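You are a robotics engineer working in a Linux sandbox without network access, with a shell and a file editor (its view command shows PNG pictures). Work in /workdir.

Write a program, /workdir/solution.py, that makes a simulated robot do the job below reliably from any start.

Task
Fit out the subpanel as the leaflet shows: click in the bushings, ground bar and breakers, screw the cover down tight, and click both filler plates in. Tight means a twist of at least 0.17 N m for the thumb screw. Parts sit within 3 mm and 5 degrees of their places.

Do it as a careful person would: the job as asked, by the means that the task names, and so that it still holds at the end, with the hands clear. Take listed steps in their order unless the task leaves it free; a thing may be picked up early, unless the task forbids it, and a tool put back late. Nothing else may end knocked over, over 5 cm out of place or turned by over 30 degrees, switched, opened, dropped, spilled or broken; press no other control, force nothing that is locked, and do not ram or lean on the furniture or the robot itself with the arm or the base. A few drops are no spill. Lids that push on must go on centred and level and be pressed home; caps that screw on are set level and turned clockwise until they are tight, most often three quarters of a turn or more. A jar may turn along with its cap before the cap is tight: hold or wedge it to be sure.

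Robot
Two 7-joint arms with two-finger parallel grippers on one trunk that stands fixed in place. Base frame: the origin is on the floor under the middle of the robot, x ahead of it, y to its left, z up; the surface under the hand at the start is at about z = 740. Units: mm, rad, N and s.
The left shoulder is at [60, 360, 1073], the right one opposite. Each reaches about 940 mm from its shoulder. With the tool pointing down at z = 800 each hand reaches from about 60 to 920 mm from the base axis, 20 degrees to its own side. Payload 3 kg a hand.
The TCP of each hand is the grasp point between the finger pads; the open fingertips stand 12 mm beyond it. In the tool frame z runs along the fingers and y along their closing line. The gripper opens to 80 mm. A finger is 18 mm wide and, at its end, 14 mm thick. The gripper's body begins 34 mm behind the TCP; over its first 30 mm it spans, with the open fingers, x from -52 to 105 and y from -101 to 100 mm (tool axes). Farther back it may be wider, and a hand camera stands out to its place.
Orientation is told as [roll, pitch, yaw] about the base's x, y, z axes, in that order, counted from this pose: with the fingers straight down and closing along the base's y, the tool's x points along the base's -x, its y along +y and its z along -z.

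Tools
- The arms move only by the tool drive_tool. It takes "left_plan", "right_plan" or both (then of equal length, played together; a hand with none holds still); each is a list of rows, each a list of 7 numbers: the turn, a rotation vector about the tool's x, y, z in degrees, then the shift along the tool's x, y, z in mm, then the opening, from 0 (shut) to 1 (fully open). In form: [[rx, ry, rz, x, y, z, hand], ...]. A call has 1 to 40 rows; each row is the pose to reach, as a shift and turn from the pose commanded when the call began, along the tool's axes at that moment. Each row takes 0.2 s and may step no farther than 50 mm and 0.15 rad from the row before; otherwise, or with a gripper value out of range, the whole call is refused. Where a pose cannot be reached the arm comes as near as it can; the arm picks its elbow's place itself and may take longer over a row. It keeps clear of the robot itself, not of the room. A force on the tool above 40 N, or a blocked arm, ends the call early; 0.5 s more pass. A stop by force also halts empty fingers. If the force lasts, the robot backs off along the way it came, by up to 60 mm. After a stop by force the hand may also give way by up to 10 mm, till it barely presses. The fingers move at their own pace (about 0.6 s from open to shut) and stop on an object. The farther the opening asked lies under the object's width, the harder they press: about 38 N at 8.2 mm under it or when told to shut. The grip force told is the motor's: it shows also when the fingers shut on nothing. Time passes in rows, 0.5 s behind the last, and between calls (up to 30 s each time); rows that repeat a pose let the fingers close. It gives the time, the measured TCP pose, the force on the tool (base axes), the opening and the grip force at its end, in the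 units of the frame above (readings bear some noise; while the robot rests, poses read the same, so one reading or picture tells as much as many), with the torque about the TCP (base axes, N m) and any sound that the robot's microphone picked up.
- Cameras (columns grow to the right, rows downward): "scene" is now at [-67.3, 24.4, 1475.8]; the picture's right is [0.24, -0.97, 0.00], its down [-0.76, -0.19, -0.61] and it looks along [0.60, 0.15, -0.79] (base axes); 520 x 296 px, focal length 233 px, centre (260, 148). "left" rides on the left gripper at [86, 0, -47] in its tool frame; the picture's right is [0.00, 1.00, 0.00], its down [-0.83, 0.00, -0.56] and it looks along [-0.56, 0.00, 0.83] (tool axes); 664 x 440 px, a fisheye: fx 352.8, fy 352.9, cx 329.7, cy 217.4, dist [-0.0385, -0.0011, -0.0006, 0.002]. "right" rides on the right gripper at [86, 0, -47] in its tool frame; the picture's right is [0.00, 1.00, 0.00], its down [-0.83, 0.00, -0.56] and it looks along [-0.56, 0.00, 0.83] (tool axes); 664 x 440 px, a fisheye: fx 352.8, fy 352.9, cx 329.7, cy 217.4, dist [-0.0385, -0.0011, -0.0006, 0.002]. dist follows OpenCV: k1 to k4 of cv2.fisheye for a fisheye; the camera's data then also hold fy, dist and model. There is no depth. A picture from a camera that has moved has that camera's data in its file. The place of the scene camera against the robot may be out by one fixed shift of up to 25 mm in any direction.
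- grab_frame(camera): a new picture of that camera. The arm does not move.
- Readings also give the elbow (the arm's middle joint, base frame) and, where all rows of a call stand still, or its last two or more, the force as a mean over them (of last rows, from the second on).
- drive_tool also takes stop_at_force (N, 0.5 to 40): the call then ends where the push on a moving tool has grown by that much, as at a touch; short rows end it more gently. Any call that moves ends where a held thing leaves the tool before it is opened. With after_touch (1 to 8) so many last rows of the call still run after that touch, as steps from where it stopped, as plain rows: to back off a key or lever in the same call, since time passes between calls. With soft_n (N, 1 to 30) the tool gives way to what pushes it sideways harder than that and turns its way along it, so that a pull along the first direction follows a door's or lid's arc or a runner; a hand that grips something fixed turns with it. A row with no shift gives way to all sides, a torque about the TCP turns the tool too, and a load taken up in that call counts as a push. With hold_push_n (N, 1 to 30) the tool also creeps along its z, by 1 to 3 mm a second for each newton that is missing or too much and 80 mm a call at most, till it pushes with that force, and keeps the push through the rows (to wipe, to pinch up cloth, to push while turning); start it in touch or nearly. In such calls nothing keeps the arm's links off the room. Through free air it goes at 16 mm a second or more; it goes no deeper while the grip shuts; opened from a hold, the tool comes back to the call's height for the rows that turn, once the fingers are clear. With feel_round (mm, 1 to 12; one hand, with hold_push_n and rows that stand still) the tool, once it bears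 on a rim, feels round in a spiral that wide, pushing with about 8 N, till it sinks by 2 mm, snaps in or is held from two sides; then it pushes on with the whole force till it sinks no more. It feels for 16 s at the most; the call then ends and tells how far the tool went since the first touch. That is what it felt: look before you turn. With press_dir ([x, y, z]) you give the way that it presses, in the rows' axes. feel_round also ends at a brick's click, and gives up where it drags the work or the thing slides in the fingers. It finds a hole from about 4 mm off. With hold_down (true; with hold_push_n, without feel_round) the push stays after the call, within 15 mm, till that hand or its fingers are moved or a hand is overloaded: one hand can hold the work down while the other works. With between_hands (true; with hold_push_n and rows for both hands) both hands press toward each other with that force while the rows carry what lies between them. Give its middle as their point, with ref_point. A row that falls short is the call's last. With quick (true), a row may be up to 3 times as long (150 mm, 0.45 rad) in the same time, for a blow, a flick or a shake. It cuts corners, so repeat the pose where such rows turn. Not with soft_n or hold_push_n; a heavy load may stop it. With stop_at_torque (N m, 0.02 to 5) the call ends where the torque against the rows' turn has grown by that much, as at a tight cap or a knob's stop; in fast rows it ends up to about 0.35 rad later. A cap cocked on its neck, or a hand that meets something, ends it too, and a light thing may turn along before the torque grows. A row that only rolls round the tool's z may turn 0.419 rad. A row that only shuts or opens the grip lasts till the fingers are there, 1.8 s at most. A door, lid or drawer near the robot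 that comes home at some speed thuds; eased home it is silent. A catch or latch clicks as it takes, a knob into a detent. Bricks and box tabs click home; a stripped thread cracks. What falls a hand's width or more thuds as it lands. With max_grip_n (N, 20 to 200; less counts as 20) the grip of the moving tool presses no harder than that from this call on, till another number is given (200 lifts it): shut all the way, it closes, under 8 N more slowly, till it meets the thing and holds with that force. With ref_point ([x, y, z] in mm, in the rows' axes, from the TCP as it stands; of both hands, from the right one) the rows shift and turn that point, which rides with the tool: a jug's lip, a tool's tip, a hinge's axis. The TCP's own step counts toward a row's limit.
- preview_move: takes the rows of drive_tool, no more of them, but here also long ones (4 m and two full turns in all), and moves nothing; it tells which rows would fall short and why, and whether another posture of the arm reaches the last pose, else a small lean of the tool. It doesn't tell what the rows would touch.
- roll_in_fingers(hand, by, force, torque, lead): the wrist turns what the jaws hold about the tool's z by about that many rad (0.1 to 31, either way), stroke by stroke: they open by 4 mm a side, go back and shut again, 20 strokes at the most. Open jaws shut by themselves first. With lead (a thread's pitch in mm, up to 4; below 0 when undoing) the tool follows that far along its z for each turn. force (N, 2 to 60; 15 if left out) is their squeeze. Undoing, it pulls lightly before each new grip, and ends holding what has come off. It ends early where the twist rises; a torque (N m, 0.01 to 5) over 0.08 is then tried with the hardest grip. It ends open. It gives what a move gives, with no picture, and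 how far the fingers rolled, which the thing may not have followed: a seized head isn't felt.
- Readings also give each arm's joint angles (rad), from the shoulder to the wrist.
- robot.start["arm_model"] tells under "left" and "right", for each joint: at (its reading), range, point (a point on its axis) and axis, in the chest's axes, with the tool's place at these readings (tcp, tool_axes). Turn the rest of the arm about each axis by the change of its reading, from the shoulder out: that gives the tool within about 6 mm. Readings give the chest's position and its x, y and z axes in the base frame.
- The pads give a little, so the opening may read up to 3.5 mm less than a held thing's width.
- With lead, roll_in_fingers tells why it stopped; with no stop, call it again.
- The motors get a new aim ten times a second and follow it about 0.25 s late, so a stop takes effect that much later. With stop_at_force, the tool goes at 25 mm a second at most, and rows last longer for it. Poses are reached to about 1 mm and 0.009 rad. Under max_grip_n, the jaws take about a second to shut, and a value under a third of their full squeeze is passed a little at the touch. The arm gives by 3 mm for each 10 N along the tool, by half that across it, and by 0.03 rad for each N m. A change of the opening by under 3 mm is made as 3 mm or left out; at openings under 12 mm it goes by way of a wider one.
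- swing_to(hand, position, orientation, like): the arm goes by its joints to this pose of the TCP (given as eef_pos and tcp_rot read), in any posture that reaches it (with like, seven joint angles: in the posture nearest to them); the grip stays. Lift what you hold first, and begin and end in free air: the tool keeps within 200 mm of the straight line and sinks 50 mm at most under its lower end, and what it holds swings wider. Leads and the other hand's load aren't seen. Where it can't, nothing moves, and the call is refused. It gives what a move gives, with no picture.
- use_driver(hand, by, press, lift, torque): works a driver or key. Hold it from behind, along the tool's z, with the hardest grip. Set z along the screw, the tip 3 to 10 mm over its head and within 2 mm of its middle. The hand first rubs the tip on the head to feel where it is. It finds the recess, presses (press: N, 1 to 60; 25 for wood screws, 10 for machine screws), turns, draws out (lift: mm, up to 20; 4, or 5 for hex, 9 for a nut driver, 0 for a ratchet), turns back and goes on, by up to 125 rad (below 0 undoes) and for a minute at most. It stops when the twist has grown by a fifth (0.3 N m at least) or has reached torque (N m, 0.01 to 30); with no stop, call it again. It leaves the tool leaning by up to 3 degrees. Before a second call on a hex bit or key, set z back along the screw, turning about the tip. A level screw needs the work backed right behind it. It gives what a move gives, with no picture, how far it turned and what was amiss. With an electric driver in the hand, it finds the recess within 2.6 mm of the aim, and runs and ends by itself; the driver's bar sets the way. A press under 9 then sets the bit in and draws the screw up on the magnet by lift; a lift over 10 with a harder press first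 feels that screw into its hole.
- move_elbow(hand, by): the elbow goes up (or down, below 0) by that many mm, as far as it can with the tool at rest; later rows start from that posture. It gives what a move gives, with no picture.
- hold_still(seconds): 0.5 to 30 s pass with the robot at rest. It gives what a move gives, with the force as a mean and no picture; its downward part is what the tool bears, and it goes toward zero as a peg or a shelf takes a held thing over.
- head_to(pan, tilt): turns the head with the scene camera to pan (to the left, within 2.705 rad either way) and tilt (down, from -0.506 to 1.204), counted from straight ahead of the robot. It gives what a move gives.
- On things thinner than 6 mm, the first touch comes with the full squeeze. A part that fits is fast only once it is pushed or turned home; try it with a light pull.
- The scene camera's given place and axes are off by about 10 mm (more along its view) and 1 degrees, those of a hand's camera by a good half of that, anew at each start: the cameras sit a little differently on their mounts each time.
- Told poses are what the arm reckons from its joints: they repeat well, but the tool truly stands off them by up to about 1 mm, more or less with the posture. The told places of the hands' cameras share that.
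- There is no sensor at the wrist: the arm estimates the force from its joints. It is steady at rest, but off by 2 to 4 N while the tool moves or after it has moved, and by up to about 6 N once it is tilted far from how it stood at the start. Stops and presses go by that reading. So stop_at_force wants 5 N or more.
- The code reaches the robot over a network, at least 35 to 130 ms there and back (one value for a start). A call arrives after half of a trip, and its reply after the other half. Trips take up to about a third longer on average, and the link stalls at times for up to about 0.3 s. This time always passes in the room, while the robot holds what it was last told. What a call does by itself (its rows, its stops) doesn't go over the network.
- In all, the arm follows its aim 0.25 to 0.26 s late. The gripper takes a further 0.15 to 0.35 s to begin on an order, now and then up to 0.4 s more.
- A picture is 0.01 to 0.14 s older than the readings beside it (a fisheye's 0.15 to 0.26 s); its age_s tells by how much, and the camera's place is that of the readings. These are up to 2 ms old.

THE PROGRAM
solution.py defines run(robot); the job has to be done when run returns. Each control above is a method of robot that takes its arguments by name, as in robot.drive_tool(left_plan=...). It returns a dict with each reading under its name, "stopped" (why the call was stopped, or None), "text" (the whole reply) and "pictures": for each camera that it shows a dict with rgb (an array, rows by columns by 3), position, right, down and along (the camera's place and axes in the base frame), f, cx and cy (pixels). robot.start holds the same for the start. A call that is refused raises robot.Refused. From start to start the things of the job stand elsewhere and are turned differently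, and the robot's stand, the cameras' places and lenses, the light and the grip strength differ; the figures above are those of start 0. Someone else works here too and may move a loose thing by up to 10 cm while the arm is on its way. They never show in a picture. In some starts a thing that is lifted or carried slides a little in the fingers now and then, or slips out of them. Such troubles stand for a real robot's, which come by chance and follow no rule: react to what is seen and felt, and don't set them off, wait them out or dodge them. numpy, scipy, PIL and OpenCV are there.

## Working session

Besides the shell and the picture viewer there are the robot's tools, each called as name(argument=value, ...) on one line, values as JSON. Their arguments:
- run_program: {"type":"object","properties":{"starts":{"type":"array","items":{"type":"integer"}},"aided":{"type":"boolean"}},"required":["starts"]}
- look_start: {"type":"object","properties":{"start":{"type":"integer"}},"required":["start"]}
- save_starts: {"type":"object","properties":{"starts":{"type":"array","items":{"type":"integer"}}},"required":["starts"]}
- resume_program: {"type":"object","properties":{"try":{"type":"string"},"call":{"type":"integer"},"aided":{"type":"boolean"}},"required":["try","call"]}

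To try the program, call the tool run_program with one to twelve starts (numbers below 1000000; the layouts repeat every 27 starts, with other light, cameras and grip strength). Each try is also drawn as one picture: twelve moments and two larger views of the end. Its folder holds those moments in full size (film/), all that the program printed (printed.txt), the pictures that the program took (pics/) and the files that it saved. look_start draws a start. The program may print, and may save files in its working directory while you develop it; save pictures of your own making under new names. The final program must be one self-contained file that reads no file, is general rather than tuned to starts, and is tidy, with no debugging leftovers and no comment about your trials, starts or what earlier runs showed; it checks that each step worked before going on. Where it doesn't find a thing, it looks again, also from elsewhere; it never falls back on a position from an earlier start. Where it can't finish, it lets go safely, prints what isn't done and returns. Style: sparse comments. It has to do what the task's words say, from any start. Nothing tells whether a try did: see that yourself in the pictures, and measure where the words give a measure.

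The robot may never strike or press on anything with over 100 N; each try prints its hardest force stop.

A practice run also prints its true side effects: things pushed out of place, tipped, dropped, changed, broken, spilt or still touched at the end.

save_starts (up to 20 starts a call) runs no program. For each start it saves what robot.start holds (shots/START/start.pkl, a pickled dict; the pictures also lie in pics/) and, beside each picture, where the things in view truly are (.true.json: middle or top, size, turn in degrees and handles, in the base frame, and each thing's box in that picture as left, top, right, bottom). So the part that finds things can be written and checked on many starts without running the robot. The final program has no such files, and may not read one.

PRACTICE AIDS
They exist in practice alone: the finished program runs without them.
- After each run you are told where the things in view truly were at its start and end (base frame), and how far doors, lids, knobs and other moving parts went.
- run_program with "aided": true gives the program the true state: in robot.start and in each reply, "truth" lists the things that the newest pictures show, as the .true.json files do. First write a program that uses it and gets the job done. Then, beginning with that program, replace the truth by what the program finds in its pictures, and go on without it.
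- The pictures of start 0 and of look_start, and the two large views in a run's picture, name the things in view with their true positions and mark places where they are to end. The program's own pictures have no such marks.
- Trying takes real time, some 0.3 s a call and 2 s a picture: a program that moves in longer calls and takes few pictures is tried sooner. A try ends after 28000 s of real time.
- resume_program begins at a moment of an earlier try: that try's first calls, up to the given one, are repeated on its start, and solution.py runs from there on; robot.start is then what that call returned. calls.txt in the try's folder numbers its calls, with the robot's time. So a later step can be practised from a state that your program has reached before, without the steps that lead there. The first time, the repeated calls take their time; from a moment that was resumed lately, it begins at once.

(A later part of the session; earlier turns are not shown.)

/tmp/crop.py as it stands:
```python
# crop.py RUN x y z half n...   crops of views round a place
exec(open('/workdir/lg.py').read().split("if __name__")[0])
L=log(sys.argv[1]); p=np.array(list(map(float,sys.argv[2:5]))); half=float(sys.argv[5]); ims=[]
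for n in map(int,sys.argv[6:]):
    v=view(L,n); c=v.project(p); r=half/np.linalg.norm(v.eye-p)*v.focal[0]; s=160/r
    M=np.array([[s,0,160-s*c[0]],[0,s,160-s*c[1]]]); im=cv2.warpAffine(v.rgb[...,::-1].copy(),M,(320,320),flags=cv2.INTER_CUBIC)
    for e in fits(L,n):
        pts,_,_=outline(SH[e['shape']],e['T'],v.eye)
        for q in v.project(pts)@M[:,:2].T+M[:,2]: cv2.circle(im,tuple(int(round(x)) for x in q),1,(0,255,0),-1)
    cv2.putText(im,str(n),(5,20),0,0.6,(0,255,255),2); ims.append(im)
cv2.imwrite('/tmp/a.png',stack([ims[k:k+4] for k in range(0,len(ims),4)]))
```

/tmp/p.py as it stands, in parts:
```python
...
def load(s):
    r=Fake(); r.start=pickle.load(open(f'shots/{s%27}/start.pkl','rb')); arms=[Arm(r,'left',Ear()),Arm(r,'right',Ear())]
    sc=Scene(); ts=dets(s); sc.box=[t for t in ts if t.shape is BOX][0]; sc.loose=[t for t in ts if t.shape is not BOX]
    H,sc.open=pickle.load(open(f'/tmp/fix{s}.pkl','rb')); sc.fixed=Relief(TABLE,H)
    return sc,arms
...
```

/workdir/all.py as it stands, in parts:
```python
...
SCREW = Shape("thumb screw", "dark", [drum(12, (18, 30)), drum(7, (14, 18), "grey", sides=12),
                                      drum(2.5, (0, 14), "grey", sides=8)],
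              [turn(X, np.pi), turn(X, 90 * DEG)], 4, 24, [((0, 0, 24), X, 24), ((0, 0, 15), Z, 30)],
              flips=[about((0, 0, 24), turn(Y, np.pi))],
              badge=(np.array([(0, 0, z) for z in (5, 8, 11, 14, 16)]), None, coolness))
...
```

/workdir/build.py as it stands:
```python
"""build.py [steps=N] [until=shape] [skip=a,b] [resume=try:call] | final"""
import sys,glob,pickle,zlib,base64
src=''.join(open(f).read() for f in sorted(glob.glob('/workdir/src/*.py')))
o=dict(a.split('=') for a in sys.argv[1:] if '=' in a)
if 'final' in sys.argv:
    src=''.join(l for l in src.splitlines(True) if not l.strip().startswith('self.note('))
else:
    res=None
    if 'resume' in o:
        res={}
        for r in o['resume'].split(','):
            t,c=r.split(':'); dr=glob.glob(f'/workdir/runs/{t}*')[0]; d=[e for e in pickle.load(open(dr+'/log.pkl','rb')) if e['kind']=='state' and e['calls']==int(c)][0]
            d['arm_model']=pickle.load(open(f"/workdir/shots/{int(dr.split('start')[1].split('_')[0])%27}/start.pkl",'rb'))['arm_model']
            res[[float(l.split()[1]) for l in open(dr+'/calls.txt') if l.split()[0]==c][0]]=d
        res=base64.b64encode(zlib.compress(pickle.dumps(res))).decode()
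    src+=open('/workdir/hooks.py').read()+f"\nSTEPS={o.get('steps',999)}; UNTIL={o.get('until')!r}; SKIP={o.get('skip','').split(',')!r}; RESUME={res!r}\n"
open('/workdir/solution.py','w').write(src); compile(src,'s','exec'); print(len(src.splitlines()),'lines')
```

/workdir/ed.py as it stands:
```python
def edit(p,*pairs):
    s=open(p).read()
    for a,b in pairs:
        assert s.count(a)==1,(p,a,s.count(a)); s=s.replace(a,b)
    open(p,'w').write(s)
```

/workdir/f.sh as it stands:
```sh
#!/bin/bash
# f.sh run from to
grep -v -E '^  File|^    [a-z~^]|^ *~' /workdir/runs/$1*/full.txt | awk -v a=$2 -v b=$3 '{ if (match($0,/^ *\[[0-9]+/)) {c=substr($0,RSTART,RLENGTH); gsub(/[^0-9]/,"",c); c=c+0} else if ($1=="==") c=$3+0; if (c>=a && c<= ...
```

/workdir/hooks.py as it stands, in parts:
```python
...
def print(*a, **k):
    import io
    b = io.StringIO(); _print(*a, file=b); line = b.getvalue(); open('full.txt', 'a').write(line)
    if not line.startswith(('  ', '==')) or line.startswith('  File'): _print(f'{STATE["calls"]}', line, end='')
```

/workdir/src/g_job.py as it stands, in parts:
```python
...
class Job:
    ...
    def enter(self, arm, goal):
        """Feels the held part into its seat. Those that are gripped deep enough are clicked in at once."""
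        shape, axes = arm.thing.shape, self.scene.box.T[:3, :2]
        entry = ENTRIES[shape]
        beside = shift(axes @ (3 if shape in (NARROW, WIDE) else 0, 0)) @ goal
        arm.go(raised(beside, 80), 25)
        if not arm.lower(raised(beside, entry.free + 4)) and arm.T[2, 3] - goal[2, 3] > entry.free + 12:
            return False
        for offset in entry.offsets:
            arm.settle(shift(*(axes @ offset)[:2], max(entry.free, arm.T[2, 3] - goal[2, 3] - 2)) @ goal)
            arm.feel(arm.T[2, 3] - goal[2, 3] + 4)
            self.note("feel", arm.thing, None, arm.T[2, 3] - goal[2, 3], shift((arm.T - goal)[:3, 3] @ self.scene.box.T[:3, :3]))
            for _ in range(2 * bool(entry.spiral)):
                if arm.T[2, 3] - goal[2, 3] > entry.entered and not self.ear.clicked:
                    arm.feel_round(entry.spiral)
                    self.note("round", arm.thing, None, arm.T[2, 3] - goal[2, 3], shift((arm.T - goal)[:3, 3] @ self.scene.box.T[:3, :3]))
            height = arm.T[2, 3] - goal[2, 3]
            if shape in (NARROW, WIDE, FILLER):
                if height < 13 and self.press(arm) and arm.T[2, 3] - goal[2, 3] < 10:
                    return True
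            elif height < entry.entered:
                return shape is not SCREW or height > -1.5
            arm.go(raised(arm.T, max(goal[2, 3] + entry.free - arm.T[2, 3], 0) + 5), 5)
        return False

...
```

```bash
cd /workdir && export OMP_NUM_THREADS=1 && python /tmp/crop.py 045_start152 710 -69 760 45 76 && cp /tmp/a.png /tmp/a1.png && python /tmp/crop.py 045_start152 710 -69 760 120 76 && cp /tmp/a.png /tmp/a2.png && python - <<'E'
import cv2,numpy as np,json,glob
cv2.imwrite('/tmp/a.png',cv2.resize(np.hstack([cv2.imread('/tmp/a1.png')[:,:320],cv2.imread('/tmp/a2.png')[:,:320]]),None,fx=1.6,fy=1.6))
for f in glob.glob('shots/17/**/*.true.json',recursive=True):
    d=json.load(open(f))
    for t in (d if isinstance(d,list) else d.get('things',d)):
        if 'screw' in str(t.get('name')): print(f[-22:],{k:v for k,v in t.items() if k!='box'})
E
sed -n '/def grips/,/def to_seat/p' src/f_plan.py | head -90
```

```text
cs/000_scene.true.json {'name': 'thumb screw', 'centre': [801.0, -94.0, 755.0], 'size': [25.0, 25.0, 30.0], 'yaw': 52.0, 'tilt': 0, 'foot_top_z': [740.0, 770.0]}
cs/000_scene.true.json {'name': 'thumb screw', 'centre': [859.0, -215.0, 755.0], 'size': [25.0, 25.0, 30.0], 'yaw': -35.0, 'tilt': 0, 'foot_top_z': [740.0, 770.0]}
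cs/000_right.true.json {'name': 'thumb screw', 'centre': [801.0, -94.0, 755.0], 'size': [25.0, 25.0, 30.0], 'yaw': 52.0, 'tilt': 0, 'foot_top_z': [740.0, 770.0]}
cs/000_right.true.json {'name': 'thumb screw', 'centre': [859.0, -215.0, 755.0], 'size': [25.0, 25.0, 30.0], 'yaw': -35.0, 'tilt': 0, 'foot_top_z': [740.0, 770.0]}
ics/000_left.true.json {'name': 'thumb screw', 'centre': [801.0, -94.0, 755.0], 'size': [25.0, 25.0, 30.0], 'yaw': 52.0, 'tilt': 0, 'foot_top_z': [740.0, 770.0]}
ics/000_left.true.json {'name': 'thumb screw', 'centre': [859.0, -215.0, 755.0], 'size': [25.0, 25.0, 30.0], 'yaw': -35.0, 'tilt': 0, 'foot_top_z': [740.0, 770.0]}
    def grips(self, T, fitting=False):
        """The tool poses that come at the thing from above, and their numbers among its grasps and turns."""
        shape = self.thing.shape
        local, _, _, kinds = grasps(shape)
        turns, index = np.divmod(np.arange(shape.symmetry * len(local)), len(local))
        poses = T @ shape.alike[turns] @ local[index]
        good = ((poses[:, 2, 2] < -0.15)
                & (np.abs(poses[:, 2, 1]) < (0.45 if not shape.round or abs(T[2, 2]) > 0.9 else 0.1)))
        good &= (kinds[index] < 0) | (not fitting or shape is SCREW)
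        return poses[good], index[good], turns[good]

    def own_relief(self, T):
        shape, middle = self.thing.shape, apply(T, self.thing.shape.middle)
        own = Relief(Grid(middle - shape.radius - 10, middle + shape.radius + 10, 0.5)).with_things([Thing(shape, T)])
        return own.widened(1.5, 0)

    def picks(self, T, fitting=False):
        """Ways to take the thing up from a pose, the best first."""
        local, widths, costs, kinds = grasps(self.thing.shape)
        poses, index, turns = self.grips(T, fitting)
        cost, own = costs[index] + awkwardness(poses), self.own_relief(T)
        near = np.array([arm.kinematics.may_reach(poses) for arm in self.arms])
        cost[~near.any(0)] = np.inf
        for width in np.unique(widths):
            some = np.flatnonzero(np.isfinite(cost) & (widths[index] == width))
            cost[some] += self.crowding(poses[some], width + PLAY, own)
        picks = []
        for arm, within in zip(self.arms, near):
            order = np.argsort(cost)[:np.isfinite(cost).sum()]
            order = order[within[order]][:4000]
            groups = kinds[index[order]] * 100 + turns[order]
            rank = np.array([np.sum(groups[:k] == group) for k, group in enumerate(groups)], int)
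            for chosen in (order[rank == 0][:300], order[rank > 0][::-1][:300]):
                postures, strain = self.reach(arm, poses[chosen])
                strain += 0.001 * np.clip(-arm.sign * T[1, 3], 0, None)
                picks += [Stop(arm, poses[k], raised(poses[k], HOVER), q, cost[k] + extra, inv(local[index[k]]),
                               widths[index[k]], widths[index[k]] + PLAY)
                          for k, q, extra in zip(chosen, postures, strain) if np.isfinite(extra)]
                if np.isfinite(strain).sum() > 5:
                    break
        return sorted(picks, key=lambda pick: pick.cost)

    def to_seat(self, arm, hold, width, seats):
```

View /tmp/a.png

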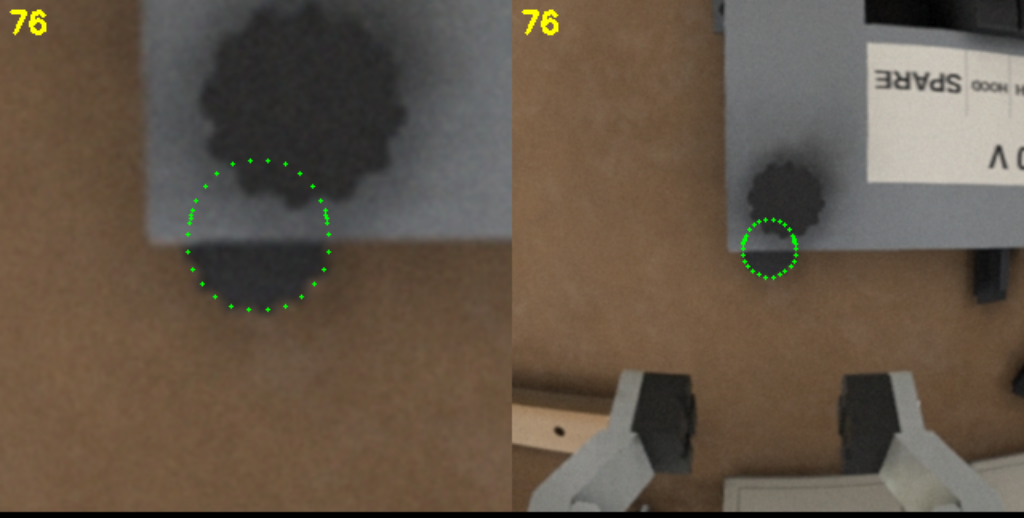

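```bash
cd /workdir && python - <<'E'
from ed import edit
edit('src/g_job.py',("return shape is not SCREW or height > -1.5","return shape is not SCREW or height > -0.6"))
E
cp -r src keep/src_046 && python build.py
```

```text
2731 lines
```

run_program(starts=[155,156,157,158,159,160])

```text
start 155: the program ran to its end; ended at 3291 s after 1454 calls; force stops 1, the hardest at 40 N; side effects: none; picture: runs/046_start155/film.png
truly, at the start (base frame, mm): panel cover middle [516.0, 392.0, 759.0], turned 135.0 degrees; cable bushing middle [789.0, -328.0, 751.0], turned 172.0 degrees; cable bushing middle [430.0, -403.0, 751.0], turned 176.0 degrees; cable bushing middle [898.0, -396.0, 751.0], turned -10.0 degrees; cable bushing middle [787.0, -239.0, 751.0], turned 160.0 degrees; ground bar middle [759.0, 156.0, 745.0], turned 69.0 degrees; fifty amp breaker middle [570.0, -222.0, 760.0], turned -90.0 degrees; thirty amp breaker middle [740.0, -40.0, 773.0], turned 2.0 degrees; twenty amp breaker middle [392.0, -206.0, 749.0], turned 51.0 degrees; ground fault breaker middle [633.0, -481.0, 749.0], turned -22.0 degrees; fifteen amp breaker middle [454.0, -504.0, 749.0], turned 118.0 degrees; twenty amp breaker middle [794.0, -145.0, 749.0], turned 122.0 degrees; ground fault breaker middle [417.0, -316.0, 749.0], turned -55.0 degrees; fifteen amp breaker middle [761.0, -535.0, 749.0], turned -72.0 degrees; thumb screw middle [714.0, -180.0, 755.0], turned 14.0 degrees; thumb screw middle [911.0, -290.0, 755.0], turned 82.0 degrees
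truly, at the end (base frame, mm): panel cover middle [590.0, -20.0, 820.0], turned -90.0 degrees; fifty amp breaker middle [590.0, 75.0, 799.0], turned -90.0 degrees; thirty amp breaker middle [590.0, 37.0, 799.0], turned -90.0 degrees; twenty amp breaker middle [590.0, 8.0, 799.0], turned -89.0 degrees; ground fault breaker middle [590.0, -11.0, 799.0], turned -90.0 degrees; fifteen amp breaker middle [590.0, -86.0, 799.0], turned -90.0 degrees; twenty amp breaker middle [590.0, -49.0, 799.0], turned -90.0 degrees; ground fault breaker middle [590.0, -68.0, 799.0], turned -90.0 degrees; fifteen amp breaker middle [590.0, -30.0, 799.0], turned -90.0 degrees; thumb screw middle [673.0, -163.0, 813.0], turned 121.0 degrees; thumb screw middle [507.0, -163.0, 813.0], turned -80.0 degrees; thumb screw middle [673.0, 123.0, 813.0], turned -47.0 degrees; thumb screw middle [507.0, 123.0, 813.0], turned 104.0 degrees; filler plate middle [590.0, -124.0, 816.0], turned -89.0 degrees; filler plate middle [590.0, -105.0, 816.0], turned -90.0 degrees
484 the red breaker slipped out of the right hand
734 the yellow breaker slipped out of the right hand
760 the yellow breaker slipped out of the right hand
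891 the cover slipped out of the left hand
995 the thumb screw slipped out of the right hand
1173 the thumb screw is not where it was
1240 the thumb screw is not fast in corner 1
1253 the thumb screw is not fast in corner 1
1272 the thumb screw is not where it was
1454 END call 1454 t 3290.9 wall 2415 caught 15 MB 638

start 156: the program ran to its end; ended at 2769 s after 1224 calls; force stops 2, the hardest at 46 N; side effects: none; picture: runs/046_start156/film.png
truly, at the start (base frame, mm): panel cover middle [514.0, 544.0, 759.0], turned -154.0 degrees; cable bushing middle [692.0, -317.0, 751.0], turned 67.0 degrees; cable bushing middle [734.0, 23.0, 751.0], turned -87.0 degrees; cable bushing middle [651.0, -15.0, 751.0], turned -94.0 degrees; cable bushing middle [774.0, -166.0, 751.0], turned 53.0 degrees; ground bar middle [719.0, 199.0, 745.0], turned -70.0 degrees; fifty amp breaker middle [547.0, -57.0, 759.0], turned -65.0 degrees; thirty amp breaker middle [360.0, -170.0, 759.0], turned 66.0 degrees; twenty amp breaker middle [473.0, -194.0, 749.0], turned 123.0 degrees; ground fault breaker middle [377.0, 9.0, 749.0], turned -20.0 degrees; fifteen amp breaker middle [696.0, -78.0, 749.0], turned 133.0 degrees; twenty amp breaker middle [423.0, 135.0, 749.0], turned 43.0 degrees; ground fault breaker middle [578.0, -317.0, 749.0], turned -100.0 degrees; fifteen amp breaker middle [812.0, -315.0, 749.0], turned 118.0 degrees; thumb screw middle [750.0, 73.0, 755.0], turned 26.0 degrees; thumb screw middle [891.0, -77.0, 752.0], turned -84.0 degrees
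truly, at the end (base frame, mm): panel cover middle [590.0, 180.0, 820.0], turned -90.0 degrees; fifty amp breaker middle [590.0, 275.0, 799.0], turned -90.0 degrees; thirty amp breaker middle [590.0, 237.0, 799.0], turned -90.0 degrees; twenty amp breaker middle [590.0, 209.0, 799.0], turned -90.0 degrees; ground fault breaker middle [590.0, 190.0, 799.0], turned -90.0 degrees; fifteen amp breaker middle [590.0, 114.0, 799.0], turned -90.0 degrees; twenty amp breaker middle [590.0, 152.0, 799.0], turned -90.0 degrees; ground fault breaker middle [590.0, 133.0, 799.0], turned -91.0 degrees; fifteen amp breaker middle [590.0, 171.0, 799.0], turned -90.0 degrees; thumb screw middle [507.0, 323.0, 813.0], turned -83.0 degrees; thumb screw middle [673.0, 323.0, 813.0], turned 42.0 degrees; thumb screw middle [673.0, 37.0, 813.0], turned -144.0 degrees; thumb screw middle [507.0, 37.0, 813.0], turned 61.0 degrees; filler plate middle [590.0, 95.0, 816.0], turned -90.0 degrees; filler plate middle [590.0, 76.0, 816.0], turned -90.0 degrees
1224 END call 1224 t 2768.7 wall 1986 caught 15 MB 609

start 157: the program ran to its end; ended at 4872 s after 2353 calls; force stops 0; side effects: none; picture: runs/046_start157/film.png
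truly, at the start (base frame, mm): panel cover middle [611.0, 397.0, 759.0], turned -171.0 degrees; cable bushing middle [791.0, -120.0, 751.0], turned -19.0 degrees; cable bushing middle [739.0, -82.0, 751.0], turned -5.0 degrees; cable bushing middle [876.0, -405.0, 751.0], turned 22.0 degrees; cable bushing middle [529.0, -380.0, 751.0], turned 78.0 degrees; ground bar middle [753.0, 9.0, 745.0], turned 75.0 degrees; fifty amp breaker middle [727.0, -330.0, 759.0], turned -168.0 degrees; thirty amp breaker middle [393.0, -14.0, 759.0], turned 95.0 degrees; twenty amp breaker middle [644.0, -180.0, 749.0], turned 101.0 degrees; ground fault breaker middle [631.0, -282.0, 749.0], turned -78.0 degrees; fifteen amp breaker middle [443.0, -365.0, 749.0], turned -32.0 degrees; twenty amp breaker middle [359.0, -223.0, 749.0], turned 126.0 degrees; ground fault breaker middle [686.0, -441.0, 749.0], turned 126.0 degrees; fifteen amp breaker middle [891.0, -250.0, 749.0], turned 9.0 degrees; thumb screw middle [780.0, -405.0, 755.0], turned -67.0 degrees; thumb screw middle [490.0, -210.0, 755.0], turned -9.0 degrees
truly, at the end (base frame, mm): panel cover middle [590.0, 80.0, 820.0], turned -90.0 degrees; fifty amp breaker middle [590.0, 175.0, 799.0], turned -90.0 degrees; thirty amp breaker middle [590.0, 137.0, 799.0], turned -90.0 degrees; twenty amp breaker middle [590.0, 52.0, 799.0], turned -90.0 degrees; ground fault breaker middle [590.0, 90.0, 799.0], turned -90.0 degrees; fifteen amp breaker middle [590.0, 71.0, 799.0], turned -90.0 degrees; twenty amp breaker middle [590.0, 109.0, 799.0], turned -90.0 degrees; ground fault breaker middle [590.0, 32.0, 799.0], turned -90.0 degrees; fifteen amp breaker middle [590.0, 14.0, 799.0], turned -90.0 degrees; thumb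 screw middle [507.0, 223.0, 813.0], turned 39.0 degrees; thumb screw middle [507.0, -63.0, 813.0], turned -77.0 degrees; thumb screw middle [673.0, -63.0, 813.0], turned -24.0 degrees; thumb screw middle [673.0, 223.0, 813.0], turned 160.0 degrees; filler plate middle [370.0, 40.0, 747.0], turned 60.0 degrees; filler plate middle [590.0, -5.0, 816.0], turned 90.0 degrees
334 the ground bar slipped out of the left hand
445 the ground bar does not go into its clips
532 the orange double breaker slipped out of the right hand
627 the green double breaker slipped out of the right hand
690 the red breaker slipped out of the left hand
901 the red breaker slipped out of the right hand
1004 the yellow breaker slipped out of the right hand
1128 the thumb screw slipped out of the right hand
1188 the blue breaker slipped out of the right hand
1426 the thumb screw slipped out of the left hand
1555 the filler plate slipped out of the right hand
1612 the filler plate slipped out of the left hand
1662 the filler plate slipped out of the right hand
2260 the filler plate slipped out of the left hand
2353 not done: filler plate in slot 12
2353 END call 2353 t 4872.4 wall 3770 caught 14 MB 689

start 158: the program ran to its end; ended at 2533 s after 1073 calls; force stops 0; side effects: none; picture: runs/046_start158/film.png
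truly, at the start (base frame, mm): panel cover middle [620.0, 487.0, 759.0], turned -109.0 degrees; cable bushing middle [872.0, -239.0, 751.0], turned 69.0 degrees; cable bushing middle [771.0, 112.0, 751.0], turned 63.0 degrees; cable bushing middle [567.0, -315.0, 751.0], turned 42.0 degrees; cable bushing middle [465.0, -72.0, 751.0], turned -151.0 degrees; ground bar middle [772.0, 252.0, 745.0], turned 170.0 degrees; fifty amp breaker middle [634.0, -254.0, 773.0], turned -84.0 degrees; thirty amp breaker middle [455.0, 20.0, 759.0], turned 9.0 degrees; twenty amp breaker middle [747.0, -180.0, 749.0], turned 117.0 degrees; ground fault breaker middle [579.0, -427.0, 749.0], turned -143.0 degrees; fifteen amp breaker middle [379.0, -237.0, 749.0], turned -129.0 degrees; twenty amp breaker middle [668.0, -353.0, 749.0], turned -127.0 degrees; ground fault breaker middle [491.0, -195.0, 749.0], turned 92.0 degrees; fifteen amp breaker middle [630.0, -175.0, 773.0], turned -96.0 degrees; thumb screw middle [532.0, -119.0, 755.0], turned -166.0 degrees; thumb screw middle [779.0, -94.0, 752.0], turned 93.0 degrees
truly, at the end (base frame, mm): panel cover middle [591.0, 130.0, 820.0], turned -90.0 degrees; fifty amp breaker middle [590.0, 225.0, 799.0], turned -90.0 degrees; thirty amp breaker middle [590.0, 187.0, 799.0], turned -90.0 degrees; twenty amp breaker middle [590.0, 102.0, 799.0], turned -90.0 degrees; ground fault breaker middle [590.0, 140.0, 799.0], turned -90.0 degrees; fifteen amp breaker middle [590.0, 63.0, 799.0], turned -90.0 degrees; twenty amp breaker middle [590.0, 158.0, 799.0], turned -90.0 degrees; ground fault breaker middle [590.0, 83.0, 799.0], turned -90.0 degrees; fifteen amp breaker middle [590.0, 121.0, 799.0], turned -90.0 degrees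; thumb screw middle [507.0, -13.0, 813.0], turned -145.0 degrees; thumb screw middle [673.0, 273.0, 813.0], turned -114.0 degrees; thumb screw middle [507.0, 273.0, 813.0], turned -147.0 degrees; thumb screw middle [673.0, -13.0, 813.0], turned 23.0 degrees; filler plate middle [591.0, 26.0, 816.0], turned 90.0 degrees; filler plate middle [591.0, 45.0, 816.0], turned -90.0 degrees
1073 END call 1073 t 2532.9 wall 1889 caught 15 MB 597

start 159: the program ran to its end; ended at 2763 s after 1241 calls; force stops 0; side effects: none; picture: runs/046_start159/film.png
truly, at the start (base frame, mm): panel cover middle [510.0, 492.0, 759.0], turned 143.0 degrees; cable bushing middle [663.0, -260.0, 751.0], turned -178.0 degrees; cable bushing middle [741.0, -212.0, 751.0], turned -17.0 degrees; cable bushing middle [492.0, -120.0, 751.0], turned -44.0 degrees; ground bar middle [751.0, 122.0, 745.0], turned -9.0 degrees; fifty amp breaker middle [666.0, -410.0, 759.0], turned 139.0 degrees; thirty amp breaker middle [607.0, -187.0, 759.0], turned 109.0 degrees; twenty amp breaker middle [430.0, -337.0, 749.0], turned 10.0 degrees; ground fault breaker middle [528.0, -444.0, 749.0], turned -68.0 degrees; fifteen amp breaker middle [446.0, -244.0, 749.0], turned -72.0 degrees; twenty amp breaker middle [743.0, -108.0, 749.0], turned 24.0 degrees; ground fault breaker middle [448.0, -32.0, 749.0], turned -64.0 degrees; fifteen amp breaker middle [558.0, -276.0, 749.0], turned 100.0 degrees; thumb screw middle [743.0, 58.0, 755.0], turned -156.0 degrees; thumb screw middle [641.0, -330.0, 755.0], turned -26.0 degrees; thumb screw middle [763.0, -243.0, 755.0], turned -76.0 degrees
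truly, at the end (base frame, mm): panel cover middle [590.0, 80.0, 820.0], turned -90.0 degrees; fifty amp breaker middle [590.0, 175.0, 799.0], turned -90.0 degrees; thirty amp breaker middle [590.0, 138.0, 799.0], turned -90.0 degrees; twenty amp breaker middle [590.0, 109.0, 799.0], turned -90.0 degrees; ground fault breaker middle [590.0, 89.0, 799.0], turned -90.0 degrees; fifteen amp breaker middle [590.0, 71.0, 799.0], turned -90.0 degrees; twenty amp breaker middle [590.0, 52.0, 799.0], turned -90.0 degrees; ground fault breaker middle [590.0, 32.0, 799.0], turned -90.0 degrees; fifteen amp breaker middle [590.0, 14.0, 799.0], turned -90.0 degrees; thumb screw middle [673.0, -63.0, 813.0], turned -89.0 degrees; thumb screw middle [507.0, 223.0, 813.0], turned -170.0 degrees; thumb screw middle [673.0, 223.0, 813.0], turned 41.0 degrees; thumb screw middle [507.0, -63.0, 813.0], turned -103.0 degrees; filler plate middle [590.0, -24.0, 816.0], turned 90.0 degrees; filler plate middle [590.0, -5.0, 816.0], turned 90.0 degrees
1122 the left hand met something on its way to the filler plate
1241 END call 1241 t 2763.2 wall 1989 caught 15 MB 592

start 160: the program ran to its end; ended at 1462 s after 847 calls; force stops 0; side effects: none; picture: runs/046_start160/film.png
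truly, at the start (base frame, mm): panel cover middle [456.0, 501.0, 759.0], turned 124.0 degrees; cable bushing middle [817.0, 86.0, 751.0], turned 151.0 degrees; cable bushing middle [445.0, -289.0, 751.0], turned -57.0 degrees; cable bushing middle [899.0, -136.0, 751.0], turned -30.0 degrees; cable bushing middle [449.0, -219.0, 751.0], turned 153.0 degrees; ground bar middle [773.0, 236.0, 745.0], turned 98.0 degrees; fifty amp breaker middle [543.0, -164.0, 759.0], turned -56.0 degrees; thirty amp breaker middle [333.0, -214.0, 759.0], turned 0.0 degrees; twenty amp breaker middle [574.0, -254.0, 749.0], turned 36.0 degrees; ground fault breaker middle [737.0, 18.0, 749.0], turned 103.0 degrees; fifteen amp breaker middle [603.0, -395.0, 749.0], turned 144.0 degrees; twenty amp breaker middle [388.0, -45.0, 749.0], turned 72.0 degrees; ground fault breaker middle [533.0, -80.0, 749.0], turned -30.0 degrees; fifteen amp breaker middle [659.0, -198.0, 749.0], turned -93.0 degrees; thumb screw middle [780.0, -367.0, 755.0], turned -8.0 degrees; thumb screw middle [914.0, -226.0, 755.0], turned -68.0 degrees
truly, at the end (base frame, mm): panel cover middle [456.0, 501.0, 759.0], turned 124.0 degrees; cable bushing middle [656.0, 32.0, 762.0], turned 146.0 degrees; cable bushing middle [661.0, 160.0, 756.0], turned -13.0 degrees; cable bushing middle [661.0, 100.0, 756.0], turned -92.0 degrees; cable bushing middle [661.0, 220.0, 756.0], turned -157.0 degrees; ground bar middle [773.0, 236.0, 745.0], turned 98.0 degrees; fifty amp breaker middle [543.0, -164.0, 759.0], turned -56.0 degrees; thirty amp breaker middle [333.0, -214.0, 759.0], turned 0.0 degrees; twenty amp breaker middle [574.0, -254.0, 749.0], turned 36.0 degrees; ground fault breaker middle [737.0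, 18.0, 749.0], turned 103.0 degrees; fifteen amp breaker middle [603.0, -395.0, 749.0], turned 144.0 degrees; twenty amp breaker middle [388.0, -45.0, 749.0], turned 72.0 degrees; ground fault breaker middle [533.0, -80.0, 749.0], turned -30.0 degrees; fifteen amp breaker middle [659.0, -198.0, 749.0], turned -93.0 degrees; thumb screw middle [780.0, -367.0, 755.0], turned -8.0 degrees; thumb screw middle [914.0, -226.0, 755.0], turned -68.0 degrees
251 the bushing slipped out of the right hand
740 no hand can get at a bushing
845 the bushing is not where it was
847 not done: bushing in hole 4
847 not done: ground bar in its clips
847 not done: orange double breaker in slot 1
847 not done: green double breaker in slot 3
847 not done: red breaker in slot 5
847 not done: yellow breaker in slot 6
847 not done: blue breaker in slot 7
847 not done: red breaker in slot 8
847 not done: yellow breaker in slot 9
847 not done: blue breaker in slot 10
847 not done: cover in the box
847 not done: thumb screw in corner 1
847 not done: thumb screw in corner 2
847 not done: thumb screw in corner 3
847 not done: thumb screw in corner 4
847 not done: filler plate in slot 11
847 not done: filler plate in slot 12
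847 END call 847 t 1461.9 wall 1191 caught 3 MB 781
```

```bash
cd /workdir; ./f.sh 046_start157 1520 2400 170
```

```text
   [1525|148] feel 2.54 [-0.4 -0.2  2.5] [0. 0. 0.]
      [1537] roll_in_fingers stopped: the twist at the wrist rose to the torque asked for [672.9 -62.8 831.2]
   [1537|148] roll the twist at the wrist rose to the torque asked for [143.7  83.   91.2]
      [1539] drive_tool stopped in row 4 (left hand): the torque grew by the amount asked 
   [1539|148] twist ('stopped in row 4 (left hand): the torque grew by the amount asked; the commanded pose is now the measured one', 23.8, ['left_wrist_torque: [0.18, -0
== call 1542 t=3262 wall=2337 filler plate
  pick filler plate right [ 734. -173.  760.] tilt 0 w 24 
   [1549|149] pick 0.82 [-0.6  1.6  0. ] [0.  0.  0.2]
  install  right [590.  -7. 826.] tilt 0 w 24 slot 11
      [1555] drive_tool heard: thud 
      [1555] drive_tool stopped in row 8 (right hand): the held thing left the tool 
the filler plate slipped out of the right hand
   [1573|154] look [] [ 660.4 -394.3  897. ] [0. 0. 0.]
== call 1573 t=3308 wall=2368 filler plate
  pick filler plate right [ 686. -352.  760.] tilt 0 w 24 
   [1577|155] pick 0.82 [ 0.8 -0.3  0. ] [ 0.   0.  -0.1]
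  install  right [590.  -8. 826.] tilt 0 w 24 slot 11
   [1585|155] carry 1 [590.2  -9.  951.8] [-126.8  127.3   -0.2]
   [1593|155] feel 1.8 [0.6 0.1 1.8] [0. 0. 0.]
   [1594|155] press (12, False) [89.1  0.1 87.1]
      [1595] drive_tool heard: snap 
   [1595|155] press (20, True) [89.1 -0.3 85.8]
== call 1600 t=3351 wall=2402 filler plate
  pick filler plate left [777. 139. 762.] tilt 14 w 5 
   [1607|156] pick 0.89 [-1.  -0.2  0. ] [0.  0.  0.1]
      [1612] drive_tool stopped in row 5 (left hand): the held thing left the tool 
the filler plate slipped out of the left hand
   [1630|161] look [] [777.5 138.6 885.6] [0. 0. 0.]
== call 1630 t=3394 wall=2431 filler plate
  pick filler plate left [779. 139. 762.] tilt 14 w 5 
   [1634|162] pick 0.91 [0.3 0.2 0. ] [ 0.   0.  -0.1]
  put_down  left [373.  37. 763.] tilt 15 w 5 
   [1642|162] carry 1 [373.1  35.5 887. ] [ -63.3 -153.2   -8.4]
   [1646|162] down 3.5 [ 1.1 -0.5 -3.3] [ 0.   0.1 -0. ]
== call 1649 t=3435 wall=2460 filler plate
  pick filler plate right [372.  42. 760.] tilt 0 w 24 
   [1656|163] pick 0.8 [-1.5 -1.1  0. ] [-0.   0.  -0.1]
  install  right [590. -27. 826.] tilt 0 w 24 slot 12
      [1662] drive_tool heard: thud 
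      [1662] drive_tool stopped in row 15 (right hand): the held thing left the tool 
the filler plate slipped out of the right hand
   [1681|168] look [] [438.1 167.7 914.8] [0. 0. 0.]
== call 1681 t=3485 wall=2497 filler plate
  push filler plate right [465.  42. 770.] tilt 27 w 0.0 (np.int64(24), array([-40.2,  69.1,   0. ]))
   [1688|169] pick 0.84 [ 0.   2.3 -0.4] [-0.4  0.  -0. ]
   [1691|169] pushed None [ 0.1 -2.2  0.6] [0.3 0.1 0.4]
   [1714|174] look [] [419.2 163.1 749.4] [0. 0. 0.]
== call 1714 t=3551 wall=2544 filler plate
  push filler plate left [461. 129. 767.] tilt 46 w 0.0 (np.int64(0), array([-22.3, -42.5,   0. ]))
   [1718|175] pick 0.88 [ 0.  0. -0.] [-0. -0. -0.]
   [1721|175] pushed stopped in row 10 (left hand): the force on the tool changed by as much as was asked; the commanded pose now lies on the row's line, as far along as 
   [1741|180] look [] [439.7  73.7 746.8] [0. 0. 0.]
== call 1741 t=3597 wall=2580 filler plate
  push filler plate right [460.  36. 765.] tilt 23 w 0.0 (np.int64(80), array([-21.4, -10.9,   0. ]))
   [1748|181] pick 0.79 [-0.2 -1.9  0.4] [ 0.5 -0.   0.2]
   [1751|181] pushed None [-1.5 -1.5  0.3] [-0.4  0.   0.8]
   [1774|186] look [] [422.2  73.9 746.8] [0. 0. 0.]
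== call 1774 t=3656 wall=2619 filler plate
  pick filler plate left [420.  81. 757.] tilt 20 w 48 
   [1778|187] pick 0.9 [ 0. -1. -0.] [-0.1 -0.  -0.1]
  put_down  left [370.  39. 757.] tilt 20 w 48 
   [1784|187] carry 1 [369.3  39.7 882.1] [-132.  -101.1  -23. ]
   [1788|187] down 0.2 [-0.2  0.2 -0.3] [0.2 0.  0.1]
== call 1791 t=3696 wall=2652 filler plate
  pick filler plate left [370.  38. 757.] tilt 19 w 48 
   [1794|188] pick 0.87 [-0.2  0.4 -0.4] [ 0. -0. -0.]
  put_down  left [371.  39. 757.] tilt 19 w 48 
   [1800|188] carry 1 [371.2  38.3 882.5] [ -61.9 -149.   -11. ]
   [1804|188] down 0.1 [-0.2 -0.1 -0.2] [-0.  -0.1 -0.2]
== call 1807 t=3730 wall=2681 filler plate
  pick filler plate left [371.  39. 757.] tilt 19 w 48 
   [1810|189] pick 0.88 [ 0.2 -1.2 -0.4] [ 0. -0.  0.]
  put_down  left [371.   9. 757.] tilt 20 w 48 
   [1816|189] carry 1 [371.2   8.4 882.3] [ -62.  -148.8  -10.9]
   [1820|189] down -0.2 [-0.1  0.1  0.2] [ 0.1 -0.  -0.3]
== call 1823 t=3763 wall=2711 filler plate
  pick filler plate left [371.   9. 757.] tilt 19 w 48 
   [1826|190] pick 0.9 [-0.1 -0.8  0.2] [-0.3  0.  -0.2]
  put_down  left [370.  40. 756.] tilt 20 w 48 
   [1832|190] carry 1 [370.4  39.5 881. ] [ -61.2 -149.   -10.7]
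   [1836|190] down -0.1 [0.2 0.6 0.2] [-0.1  0.   0.2]
== call 1839 t=3796 wall=2742 filler plate
  pick filler plate left [371.  39. 757.] tilt 19 w 48 
   [1842|191] pick 0.88 [-0.  -1.8  0.1] [-0.1 -0.  -0. ]
  put_down  left [372.  40. 756.] tilt 19 w 48 
   [1848|191] carry 1 [372.1  40.4 881.2] [ -21.5 -158.9   -3.8]
   [1852|191] down 0.1 [ 0.1 -0.5 -0.1] [-0.2 -0.   0.2]
== call 1855 t=3829 wall=2774 filler plate
  pick filler plate left [372.  40. 757.] tilt 19 w 48 
   [1858|192] pick 0.9 [-0.1 -1.2  0.3] [ 0.6 -0.   0.3]
  put_down  left [372.  39. 757.] tilt 20 w 48 
   [1864|192] carry 1 [372.5  39.2 882.6] [ -41.6 -155.    -7.2]
   [1868|192] down -0.3 [-0.7  0.6  0.1] [-0.3 -0.2 -0.1]
== call 1871 t=3863 wall=2805 filler plate
  pick filler plate left [371.  39. 757.] tilt 19 w 48 
   [1874|193] pick 0.9 [ 0.1 -1.7 -0.2] [-0.1  0.  -0.1]
  put_down  left [371.  39. 757.] tilt 19 w 48 
   [1882|193] down 0.3 [ 0.3 -0.2 -0.2] [-0.3  0.2 -0.1]
== call 1885 t=3894 wall=2836 filler plate
  pick filler plate left [371.  39. 757.] tilt 19 w 48 
   [1888|194] pick 0.88 [-0.1 -0.9  0.2] [-0.2  0.  -0.1]
  put_down  left [371.  39. 757.] tilt 20 w 48 
   [1896|194] down -0.1 [ 0.  -0.5  0.1] [0.  0.1 0.2]
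== call 1899 t=3926 wall=2867 filler plate
  pick filler plate left [371.  39. 757.] tilt 19 w 48 
   [1902|195] pick 0.91 [-0.1 -0.5  0.2] [0.3 0.  0.1]
  put_down  left [370.  39. 757.] tilt 19 w 48 
   [1908|195] carry 1 [370.   38.9 882. ] [-116.6 -116.5  -20.5]
   [1912|195] down 0.3 [-0.3  0.4 -0.4] [-0.   0.2  0. ]
== call 1915 t=3961 wall=2902 filler plate
  pick filler plate left [370.  38. 757.] tilt 19 w 48 
   [1918|196] pick 0.88 [ 0.2 -0.8 -0.3] [-0.6  0.  -0.3]
  put_down  left [372.  38. 757.] tilt 19 w 48 
   [1924|196] carry 1 [372.4  38.  881.8] [ -62.3 -149.1  -10.3]
   [1928|196] down -0.0 [-0.1 -0.3 -0. ] [-0.1 -0.3 -0.1]
== call 1931 t=3994 wall=2932 filler plate
  pick filler plate left [371.  39. 757.] tilt 19 w 48 
   [1934|197] pick 0.87 [ 0.1 -0.8 -0.2] [0.4 0.  0.2]
  put_down  left [371.  39. 757.] tilt 19 w 48 
   [1942|197] down 0.0 [-0.4  0.  -0.1] [-0.1  0.3  0. ]
== call 1945 t=4026 wall=2962 filler plate
  pick filler plate left [371.  39. 757.] tilt 19 w 48 
   [1948|198] pick 0.88 [ 0.2 -1.2 -0.3] [-0.2  0.  -0.1]
  put_down  left [371.  39. 758.] tilt 19 w 48 
   [1956|198] down 0.3 [-0.5  0.3 -0.5] [ 0.2 -0.3  0.1]
== call 1959 t=4058 wall=2993 filler plate
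  pick filler plate left [371.  39. 757.] tilt 19 w 48 
   [1962|199] pick 0.88 [ 0.3 -1.  -0.7] [ 0.3 -0.   0.1]
  put_down  left [372.  39. 758.] tilt 19 w 48 
   [1968|199] carry 1 [372.4  38.6 883.4] [ -41.8 -155.1   -7.1]
   [1972|199] down -0.6 [-1.2 -0.7  0.2] [ 0.1 -0.1  0.3]
== call 1975 t=4091 wall=3027 filler plate
  pick filler plate left [371.  39. 757.] tilt 19 w 48 
   [1978|200] pick 0.9 [ 0.2 -1.9 -0.5] [ 0.4 -0.   0.2]
  put_down  left [372.  39. 757.] tilt 19 w 48 
   [1986|200] down 0.0 [-0.3 -0.3 -0.1] [ 0.3  0.2 -0.1]
== call 1989 t=4122 wall=3058 filler plate
  pick filler plate left [371.  39. 757.] tilt 19 w 48 
   [1992|201] pick 0.88 [ 0.4 -0.8 -0.8] [-0.4 -0.  -0.2]
  put_down  left [369.  38. 758.] tilt 19 w 48 
   [1998|201] carry 1 [368.7  38.2 881.6] [-146.   -84.1  -25.3]
   [2002|201] down -0.5 [-0.6  0.3  0.3] [ 0.1 -0.   0. ]
== call 2005 t=4158 wall=3092 filler plate
  pick filler plate left [369.  39. 757.] tilt 19 w 48 
   [2008|202] pick 0.87 [ 0.2 -0.5 -0.3] [0. 0. 0.]
  put_down  left [371.  40. 757.] tilt 20 w 48 
   [2015|202] carry 1 [370.6  40.6 882.2] [  -0.1 -159.7   -0.4]
   [2019|202] down -0.1 [0.1 0.5 0.1] [-0.1 -0.1  0.2]
== call 2022 t=4194 wall=3127 filler plate
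  pick filler plate left [372.  40. 757.] tilt 19 w 48 
   [2025|203] pick 0.87 [ 0.3 -1.6 -0.5] [ 0.4 -0.   0.2]
  put_down  left [372.  40. 756.] tilt 19 w 48 
   [2031|203] carry 1 [373.6  41.  881.7] [  20.6 -159.     3.7]
   [2035|203] down 0.06 [-0.1  0.6 -0.1] [-0.1  0.1  0.2]
== call 2038 t=4228 wall=3159 filler plate
  pick filler plate left [372.  40. 757.] tilt 19 w 48 
   [2041|204] pick 0.91 [ 0.2 -1.4 -0.5] [0.3 0.  0.1]
  put_down  left [371.  39. 757.] tilt 19 w 48 
   [2047|204] carry 1 [371.4  38.8 880.6] [ -41.1 -155.3   -7.1]
   [2051|204] down 0.1 [-0.4  0.1 -0.3] [ 0.1 -0.4 -0.4]
== call 2054 t=4262 wall=3192 filler plate
  pick filler plate left [371.  39. 757.] tilt 19 w 48 
   [2057|205] pick 0.87 [ 0.2 -0.5 -0.4] [-0.2  0.  -0.1]
  put_down  left [370.  38. 757.] tilt 20 w 48 
   [2063|205] carry 1 [370.7  37.5 882.2] [-115.9 -116.8  -20.7]
   [2067|205] down 0.1 [-0.9 -0.3 -0.4] [0.4 0.  0.1]
== call 2070 t=4296 wall=3225 filler plate
  pick filler plate left [370.  38. 757.] tilt 19 w 48 
   [2073|206] pick 0.87 [ 0.2 -0.1 -0.4] [-0.4  0.  -0.2]
  put_down  left [371.  39. 757.] tilt 20 w 48 
   [2079|206] carry 1 [371.4  38.8 881.9] [ -62.  -148.9  -10.6]
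   [2083|206] down -0.0 [0.2 0.  0.1] [-0.   0.2 -0.2]
== call 2086 t=4331 wall=3259 filler plate
  pick filler plate left [371.  39. 757.] tilt 19 w 48 
   [2089|207] pick 0.88 [ 0.3 -0.7 -0.6] [ 0. -0.  0.]
  put_down  left [371.  41. 757.] tilt 19 w 48 
   [2095|207] carry 1 [371.3  40.8 881.8] [  41.3 -155.     7.5]
   [2099|207] down 0.0 [ 0.1 -0.   0. ] [-0.1 -0.3  0.4]
== call 2102 t=4365 wall=3291 filler plate
  pick filler plate left [371.  41. 757.] tilt 19 w 48 
   [2105|208] pick 0.88 [ 0.3 -1.1 -0.6] [0.3 0.  0.2]
  put_down  left [372.  40. 756.] tilt 19 w 48 
   [2111|208] carry 1 [373.3  40.6 881.6] [  20.9 -158.8    3.7]
   [2115|208] down 0.35 [ 0.5  0.5 -0.2] [-0.1 -0.   0.4]
== call 2118 t=4398 wall=3320 filler plate
  pick filler plate left [372.  40. 757.] tilt 19 w 48 
   [2121|209] pick 0.9 [-0.2 -1.6  0.4] [0.6 0.  0.3]
  put_down  left [371.  41. 756.] tilt 19 w 48 
   [2127|209] carry 1 [372.   41.4 881.1] [  41.7 -155.1    7. ]
   [2131|209] down -0.4 [ 0.1 -0.6  0.5] [-0.2  0.2  0. ]
== call 2134 t=4432 wall=3352 filler plate
  pick filler plate left [371.  41. 757.] tilt 19 w 48 
   [2137|210] pick 0.88 [-0.  -0.1  0. ] [0.2 0.  0.1]
  put_down  left [370.  38. 757.] tilt 19 w 48 
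   [2144|210] carry 1 [370.5  38.7 881.7] [-132.2 -101.2  -22.7]
   [2148|210] down 0.2 [-0.7  0.  -0.5] [0.2 0.1 0.1]
== call 2151 t=4469 wall=3386 filler plate
  pick filler plate left [370.  38. 757.] tilt 19 w 48 
   [2154|211] pick 0.91 [-0.6  0.3  1.3] [-0.5 -0.  -0.2]
  put_down  left [369.  39. 757.] tilt 19 w 48 
   [2160|211] carry 1 [369.5  38.9 881.6] [-145.5  -84.6  -25.6]
   [2164|211] down 8.3 [ 3.2  0.2 -7.7] [-0.1  0.2 -0. ]
   [2184|216] look [] [370.   40.  746.8] [0. 0. 0.]
== call 2184 t=4519 wall=3427 filler plate
  pick filler plate left [372.  43. 757.] tilt 19 w 48 
   [2188|217] pick 0.88 [ 0.1 -1.  -0.3] [-0.1 -0.  -0.1]
  put_down  left [372.  40. 757.] tilt 19 w 48 
   [2195|217] carry 1 [371.2  40.6 881.1] [  20.9 -159.     3.5]
   [2199|217] down 0.3 [-0.4 -0.2 -0.5] [-0.1 -0.1 -0. ]
== call 2202 t=4561 wall=3464 filler plate
  pick filler plate left [372.  40. 757.] tilt 19 w 48 
   [2205|218] pick 0.93 [ 0.2 -1.  -0.4] [0.4 0.  0.2]
  put_down  left [372.  41. 756.] tilt 19 w 48 
   [2213|218] down 0.06 [ 0.6 -0.6  0.2] [ 0.  -0.2 -0. ]
== call 2216 t=4593 wall=3494 filler plate
  pick filler plate left [372.  40. 757.] tilt 19 w 48 
   [2219|219] pick 0.93 [-0.3 -0.4  0.7] [-0.1 -0.  -0.1]
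  put_down  left [372.  40. 757.] tilt 19 w 48 
   [2225|219] carry 1 [372.4  39.6 882. ] [  -0.1 -160.     0.1]
   [2229|219] down 0.0 [-0.5 -0.3 -0.2] [-0.3  0.1  0.2]
== call 2232 t=4626 wall=3529 filler plate
  pick filler plate left [372.  40. 757.] tilt 19 w 48 
   [2235|220] pick 0.86 [-0.  -0.7  0. ] [ 0.6 -0.   0.3]
  put_down  left [371.  40. 756.] tilt 20 w 48 
   [2241|220] carry 1 [372.1  39.7 881.5] [  20.9 -158.7    3.4]
   [2245|220] down -0.16 [-0.2 -0.   0.1] [-0.   0.  -0.4]
== call 2248 t=4660 wall=3564 filler plate
  pick filler plate left [372.  40. 757.] tilt 19 w 48 
   [2251|221] pick 0.91 [ 0.1 -1.1 -0.3] [-1.   0.  -0.5]
  put_down  left [372.  41. 757.] tilt 20 w 48 
   [2257|221] carry 1 [371.1  40.8 881.7] [  41.4 -154.8    6.9]
the filler plate slipped out of the left hand
  put_down  left [372.  42. 757.] tilt 20 w 41.9 
   [2263|221] down 13.8 [  4.9  -0.4 -12.9] [-0.1 -0.  -0. ]
   [2283|226] look [] [372.3  41.5 757.2] [0. 0. 0.]
== call 2283 t=4713 wall=3615 filler plate
  pick filler plate left [371.  41. 757.] tilt 19 w 48 
   [2287|227] pick 0.9 [ 0.1 -0.1 -0.2] [-0.  0. -0.]
  put_down  left [370.  38. 757.] tilt 20 w 48 
   [2294|227] carry 1 [369.5  38.5 882.1] [-131.8 -101.   -23.3]
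   [2298|227] down -0.0 [-0.7  0.7 -0.3] [-0.  -0.2  0. ]
== call 2301 t=4754 wall=3656 filler plate
  pick filler plate left [370.  38. 757.] tilt 19 w 48 
   [2304|228] pick 0.87 [-0.6 -0.5  1.3] [-0.3  0.  -0.1]
  put_down  left [371.  39. 757.] tilt 20 w 48 
   [2310|228] carry 1 [371.1  38.7 881.4] [ -41.8 -155.    -7.4]
   [2314|228] down 0.5 [ 0.1  0.1 -0.5] [-0.   0.1 -0.3]
== call 2317 t=4791 wall=3695 filler plate
  pick filler plate left [371.  39. 757.] tilt 19 w 48 
   [2320|229] pick 0.88 [-0.1 -1.1  0.2] [-0.3  0.  -0.1]
  put_down  left [372.  40. 757.] tilt 19 w 48 
   [2326|229] carry 1 [371.4  40.6 881.3] [ -20.9 -158.6   -3.7]
   [2330|229] down -0.2 [-0.2 -0.6  0.1] [ 0.1 -0.2 -0.2]
== call 2333 t=4827 wall=3729 filler plate
  pick filler plate left [372.  40. 757.] tilt 19 w 48 
   [2336|230] pick 0.88 [-0.1 -0.6  0.1] [ 0.1 -0.   0.1]
  put_down  left [369.  39. 756.] tilt 20 w 48 
   [2342|230] carry 1 [369.   38.2 881.1] [-145.1  -84.1  -26. ]
   [2346|230] down -0.18 [ 0.  -0.3  0.2] [ 0.2  0.1 -0.1]
not done: filler plate in slot 12
END call 2353 t 4872.4 wall 3770 caught 14 MB 689
```

```bash
cd /workdir && ./f.sh 046_start160 215 900 170
```

```text
   [220|36] pick 1.0 [-0.3  0.   0. ] [ 0.   0.  -0.1]
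  put_down  left [371.  69. 757.] tilt 7 w 27.4 
   [227|36] carry 1 [371.   69.4 881.5] [-163.7   67.4   10.5]
   [231|36] down -0.3 [0.2 0.6 0.3] [ 0. -0.  0.]
== call 234 t=428 wall=393 bushing
  pick bushing right [370.  70. 770.] tilt 0 w 27.4 
   [241|37] pick 1.0 [-0.8 -0.   0. ] [0.  0.  0.7]
  install  right [661.  40. 774.] tilt 0 w 27.4 hole 4
   [248|37] carry 1 [661.1  37.9 898.4] [  0.8 179.6  -0.4]
      [251] drive_tool stopped in row 7 (right hand): the held thing left the tool 
the bushing slipped out of the right hand
   [272|42] look ['bushing'] [660.3  39.7 789.2] [0. 0. 0.]
   [340|64] look ['bushing'] [513.1 -39.3 740. ] [0. 0. 0.]
   [358|69] look ['bushing'] [704.5  39.5 740. ] [0. 0. 0.]
   [376|74] look ['bushing'] [ 532.7 -121.   740. ] [0. 0. 0.]
   [391|79] look ['bushing'] [ 293.2 -208.7  740. ] [0. 0. 0.]
   [406|84] look ['bushing'] [558.3 -36.8 740. ] [0. 0. 0.]
   [423|89] look ['bushing'] [516.  128.  770.4] [0. 0. 0.]
   [438|94] look ['bushing'] [510.   29.  757.7] [0. 0. 0.]
   [506|116] look ['bushing'] [512.5 -40.1 740. ] [0. 0. 0.]
   [524|121] look ['bushing'] [702.8  38.5 740. ] [0. 0. 0.]
   [542|126] look ['bushing'] [ 536.3 -123.1  740. ] [0. 0. 0.]
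   [557|131] look ['bushing'] [ 293. -210.  740.] [0. 0. 0.]
   [572|136] look ['bushing'] [558.3 -36.8 740. ] [0. 0. 0.]
   [590|141] look ['bushing'] [510.   41.  757.7] [0. 0. 0.]
   [605|146] look ['bushing'] [513.  119.  770.4] [0. 0. 0.]
   [675|168] look ['bushing'] [704.  39. 740.] [0. 0. 0.]
   [693|173] look ['bushing'] [513.9 -37.3 740. ] [0. 0. 0.]
   [708|178] look ['bushing'] [558.9 -36.5 740. ] [0. 0. 0.]
   [723|183] look ['bushing'] [ 293.2 -209.8  740. ] [0. 0. 0.]
   [740|188] look [] [516.  125.  770.4] [0. 0. 0.]
== call 740 t=1256 wall=1025 bushing
no hand can get at a bushing
   [755|193] look ['bushing'] [657.7  32.5 769.4] [0. 0. 0.]
   [823|215] look ['bushing'] [511.9 -38.9 740. ] [0. 0. 0.]
   [841|220] look [] [704.5  39.4 740. ] [0. 0. 0.]
== call 841 t=1443 wall=1178 bushing
  pick bushing left [655.  32. 780.] tilt 0 w 27.4 
the bushing is not where it was
not done: bushing in hole 4
not done: ground bar in its clips
not done: orange double breaker in slot 1
not done: green double breaker in slot 3
not done: red breaker in slot 5
not done: yellow breaker in slot 6
not done: blue breaker in slot 7
not done: red breaker in slot 8
not done: yellow breaker in slot 9
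not done: blue breaker in slot 10
not done: cover in the box
not done: thumb screw in corner 1
not done: thumb screw in corner 2
not done: thumb screw in corner 3
not done: thumb screw in corner 4
not done: filler plate in slot 11
not done: filler plate in slot 12
END call 847 t 1461.9 wall 1191 caught 3 MB 781
```

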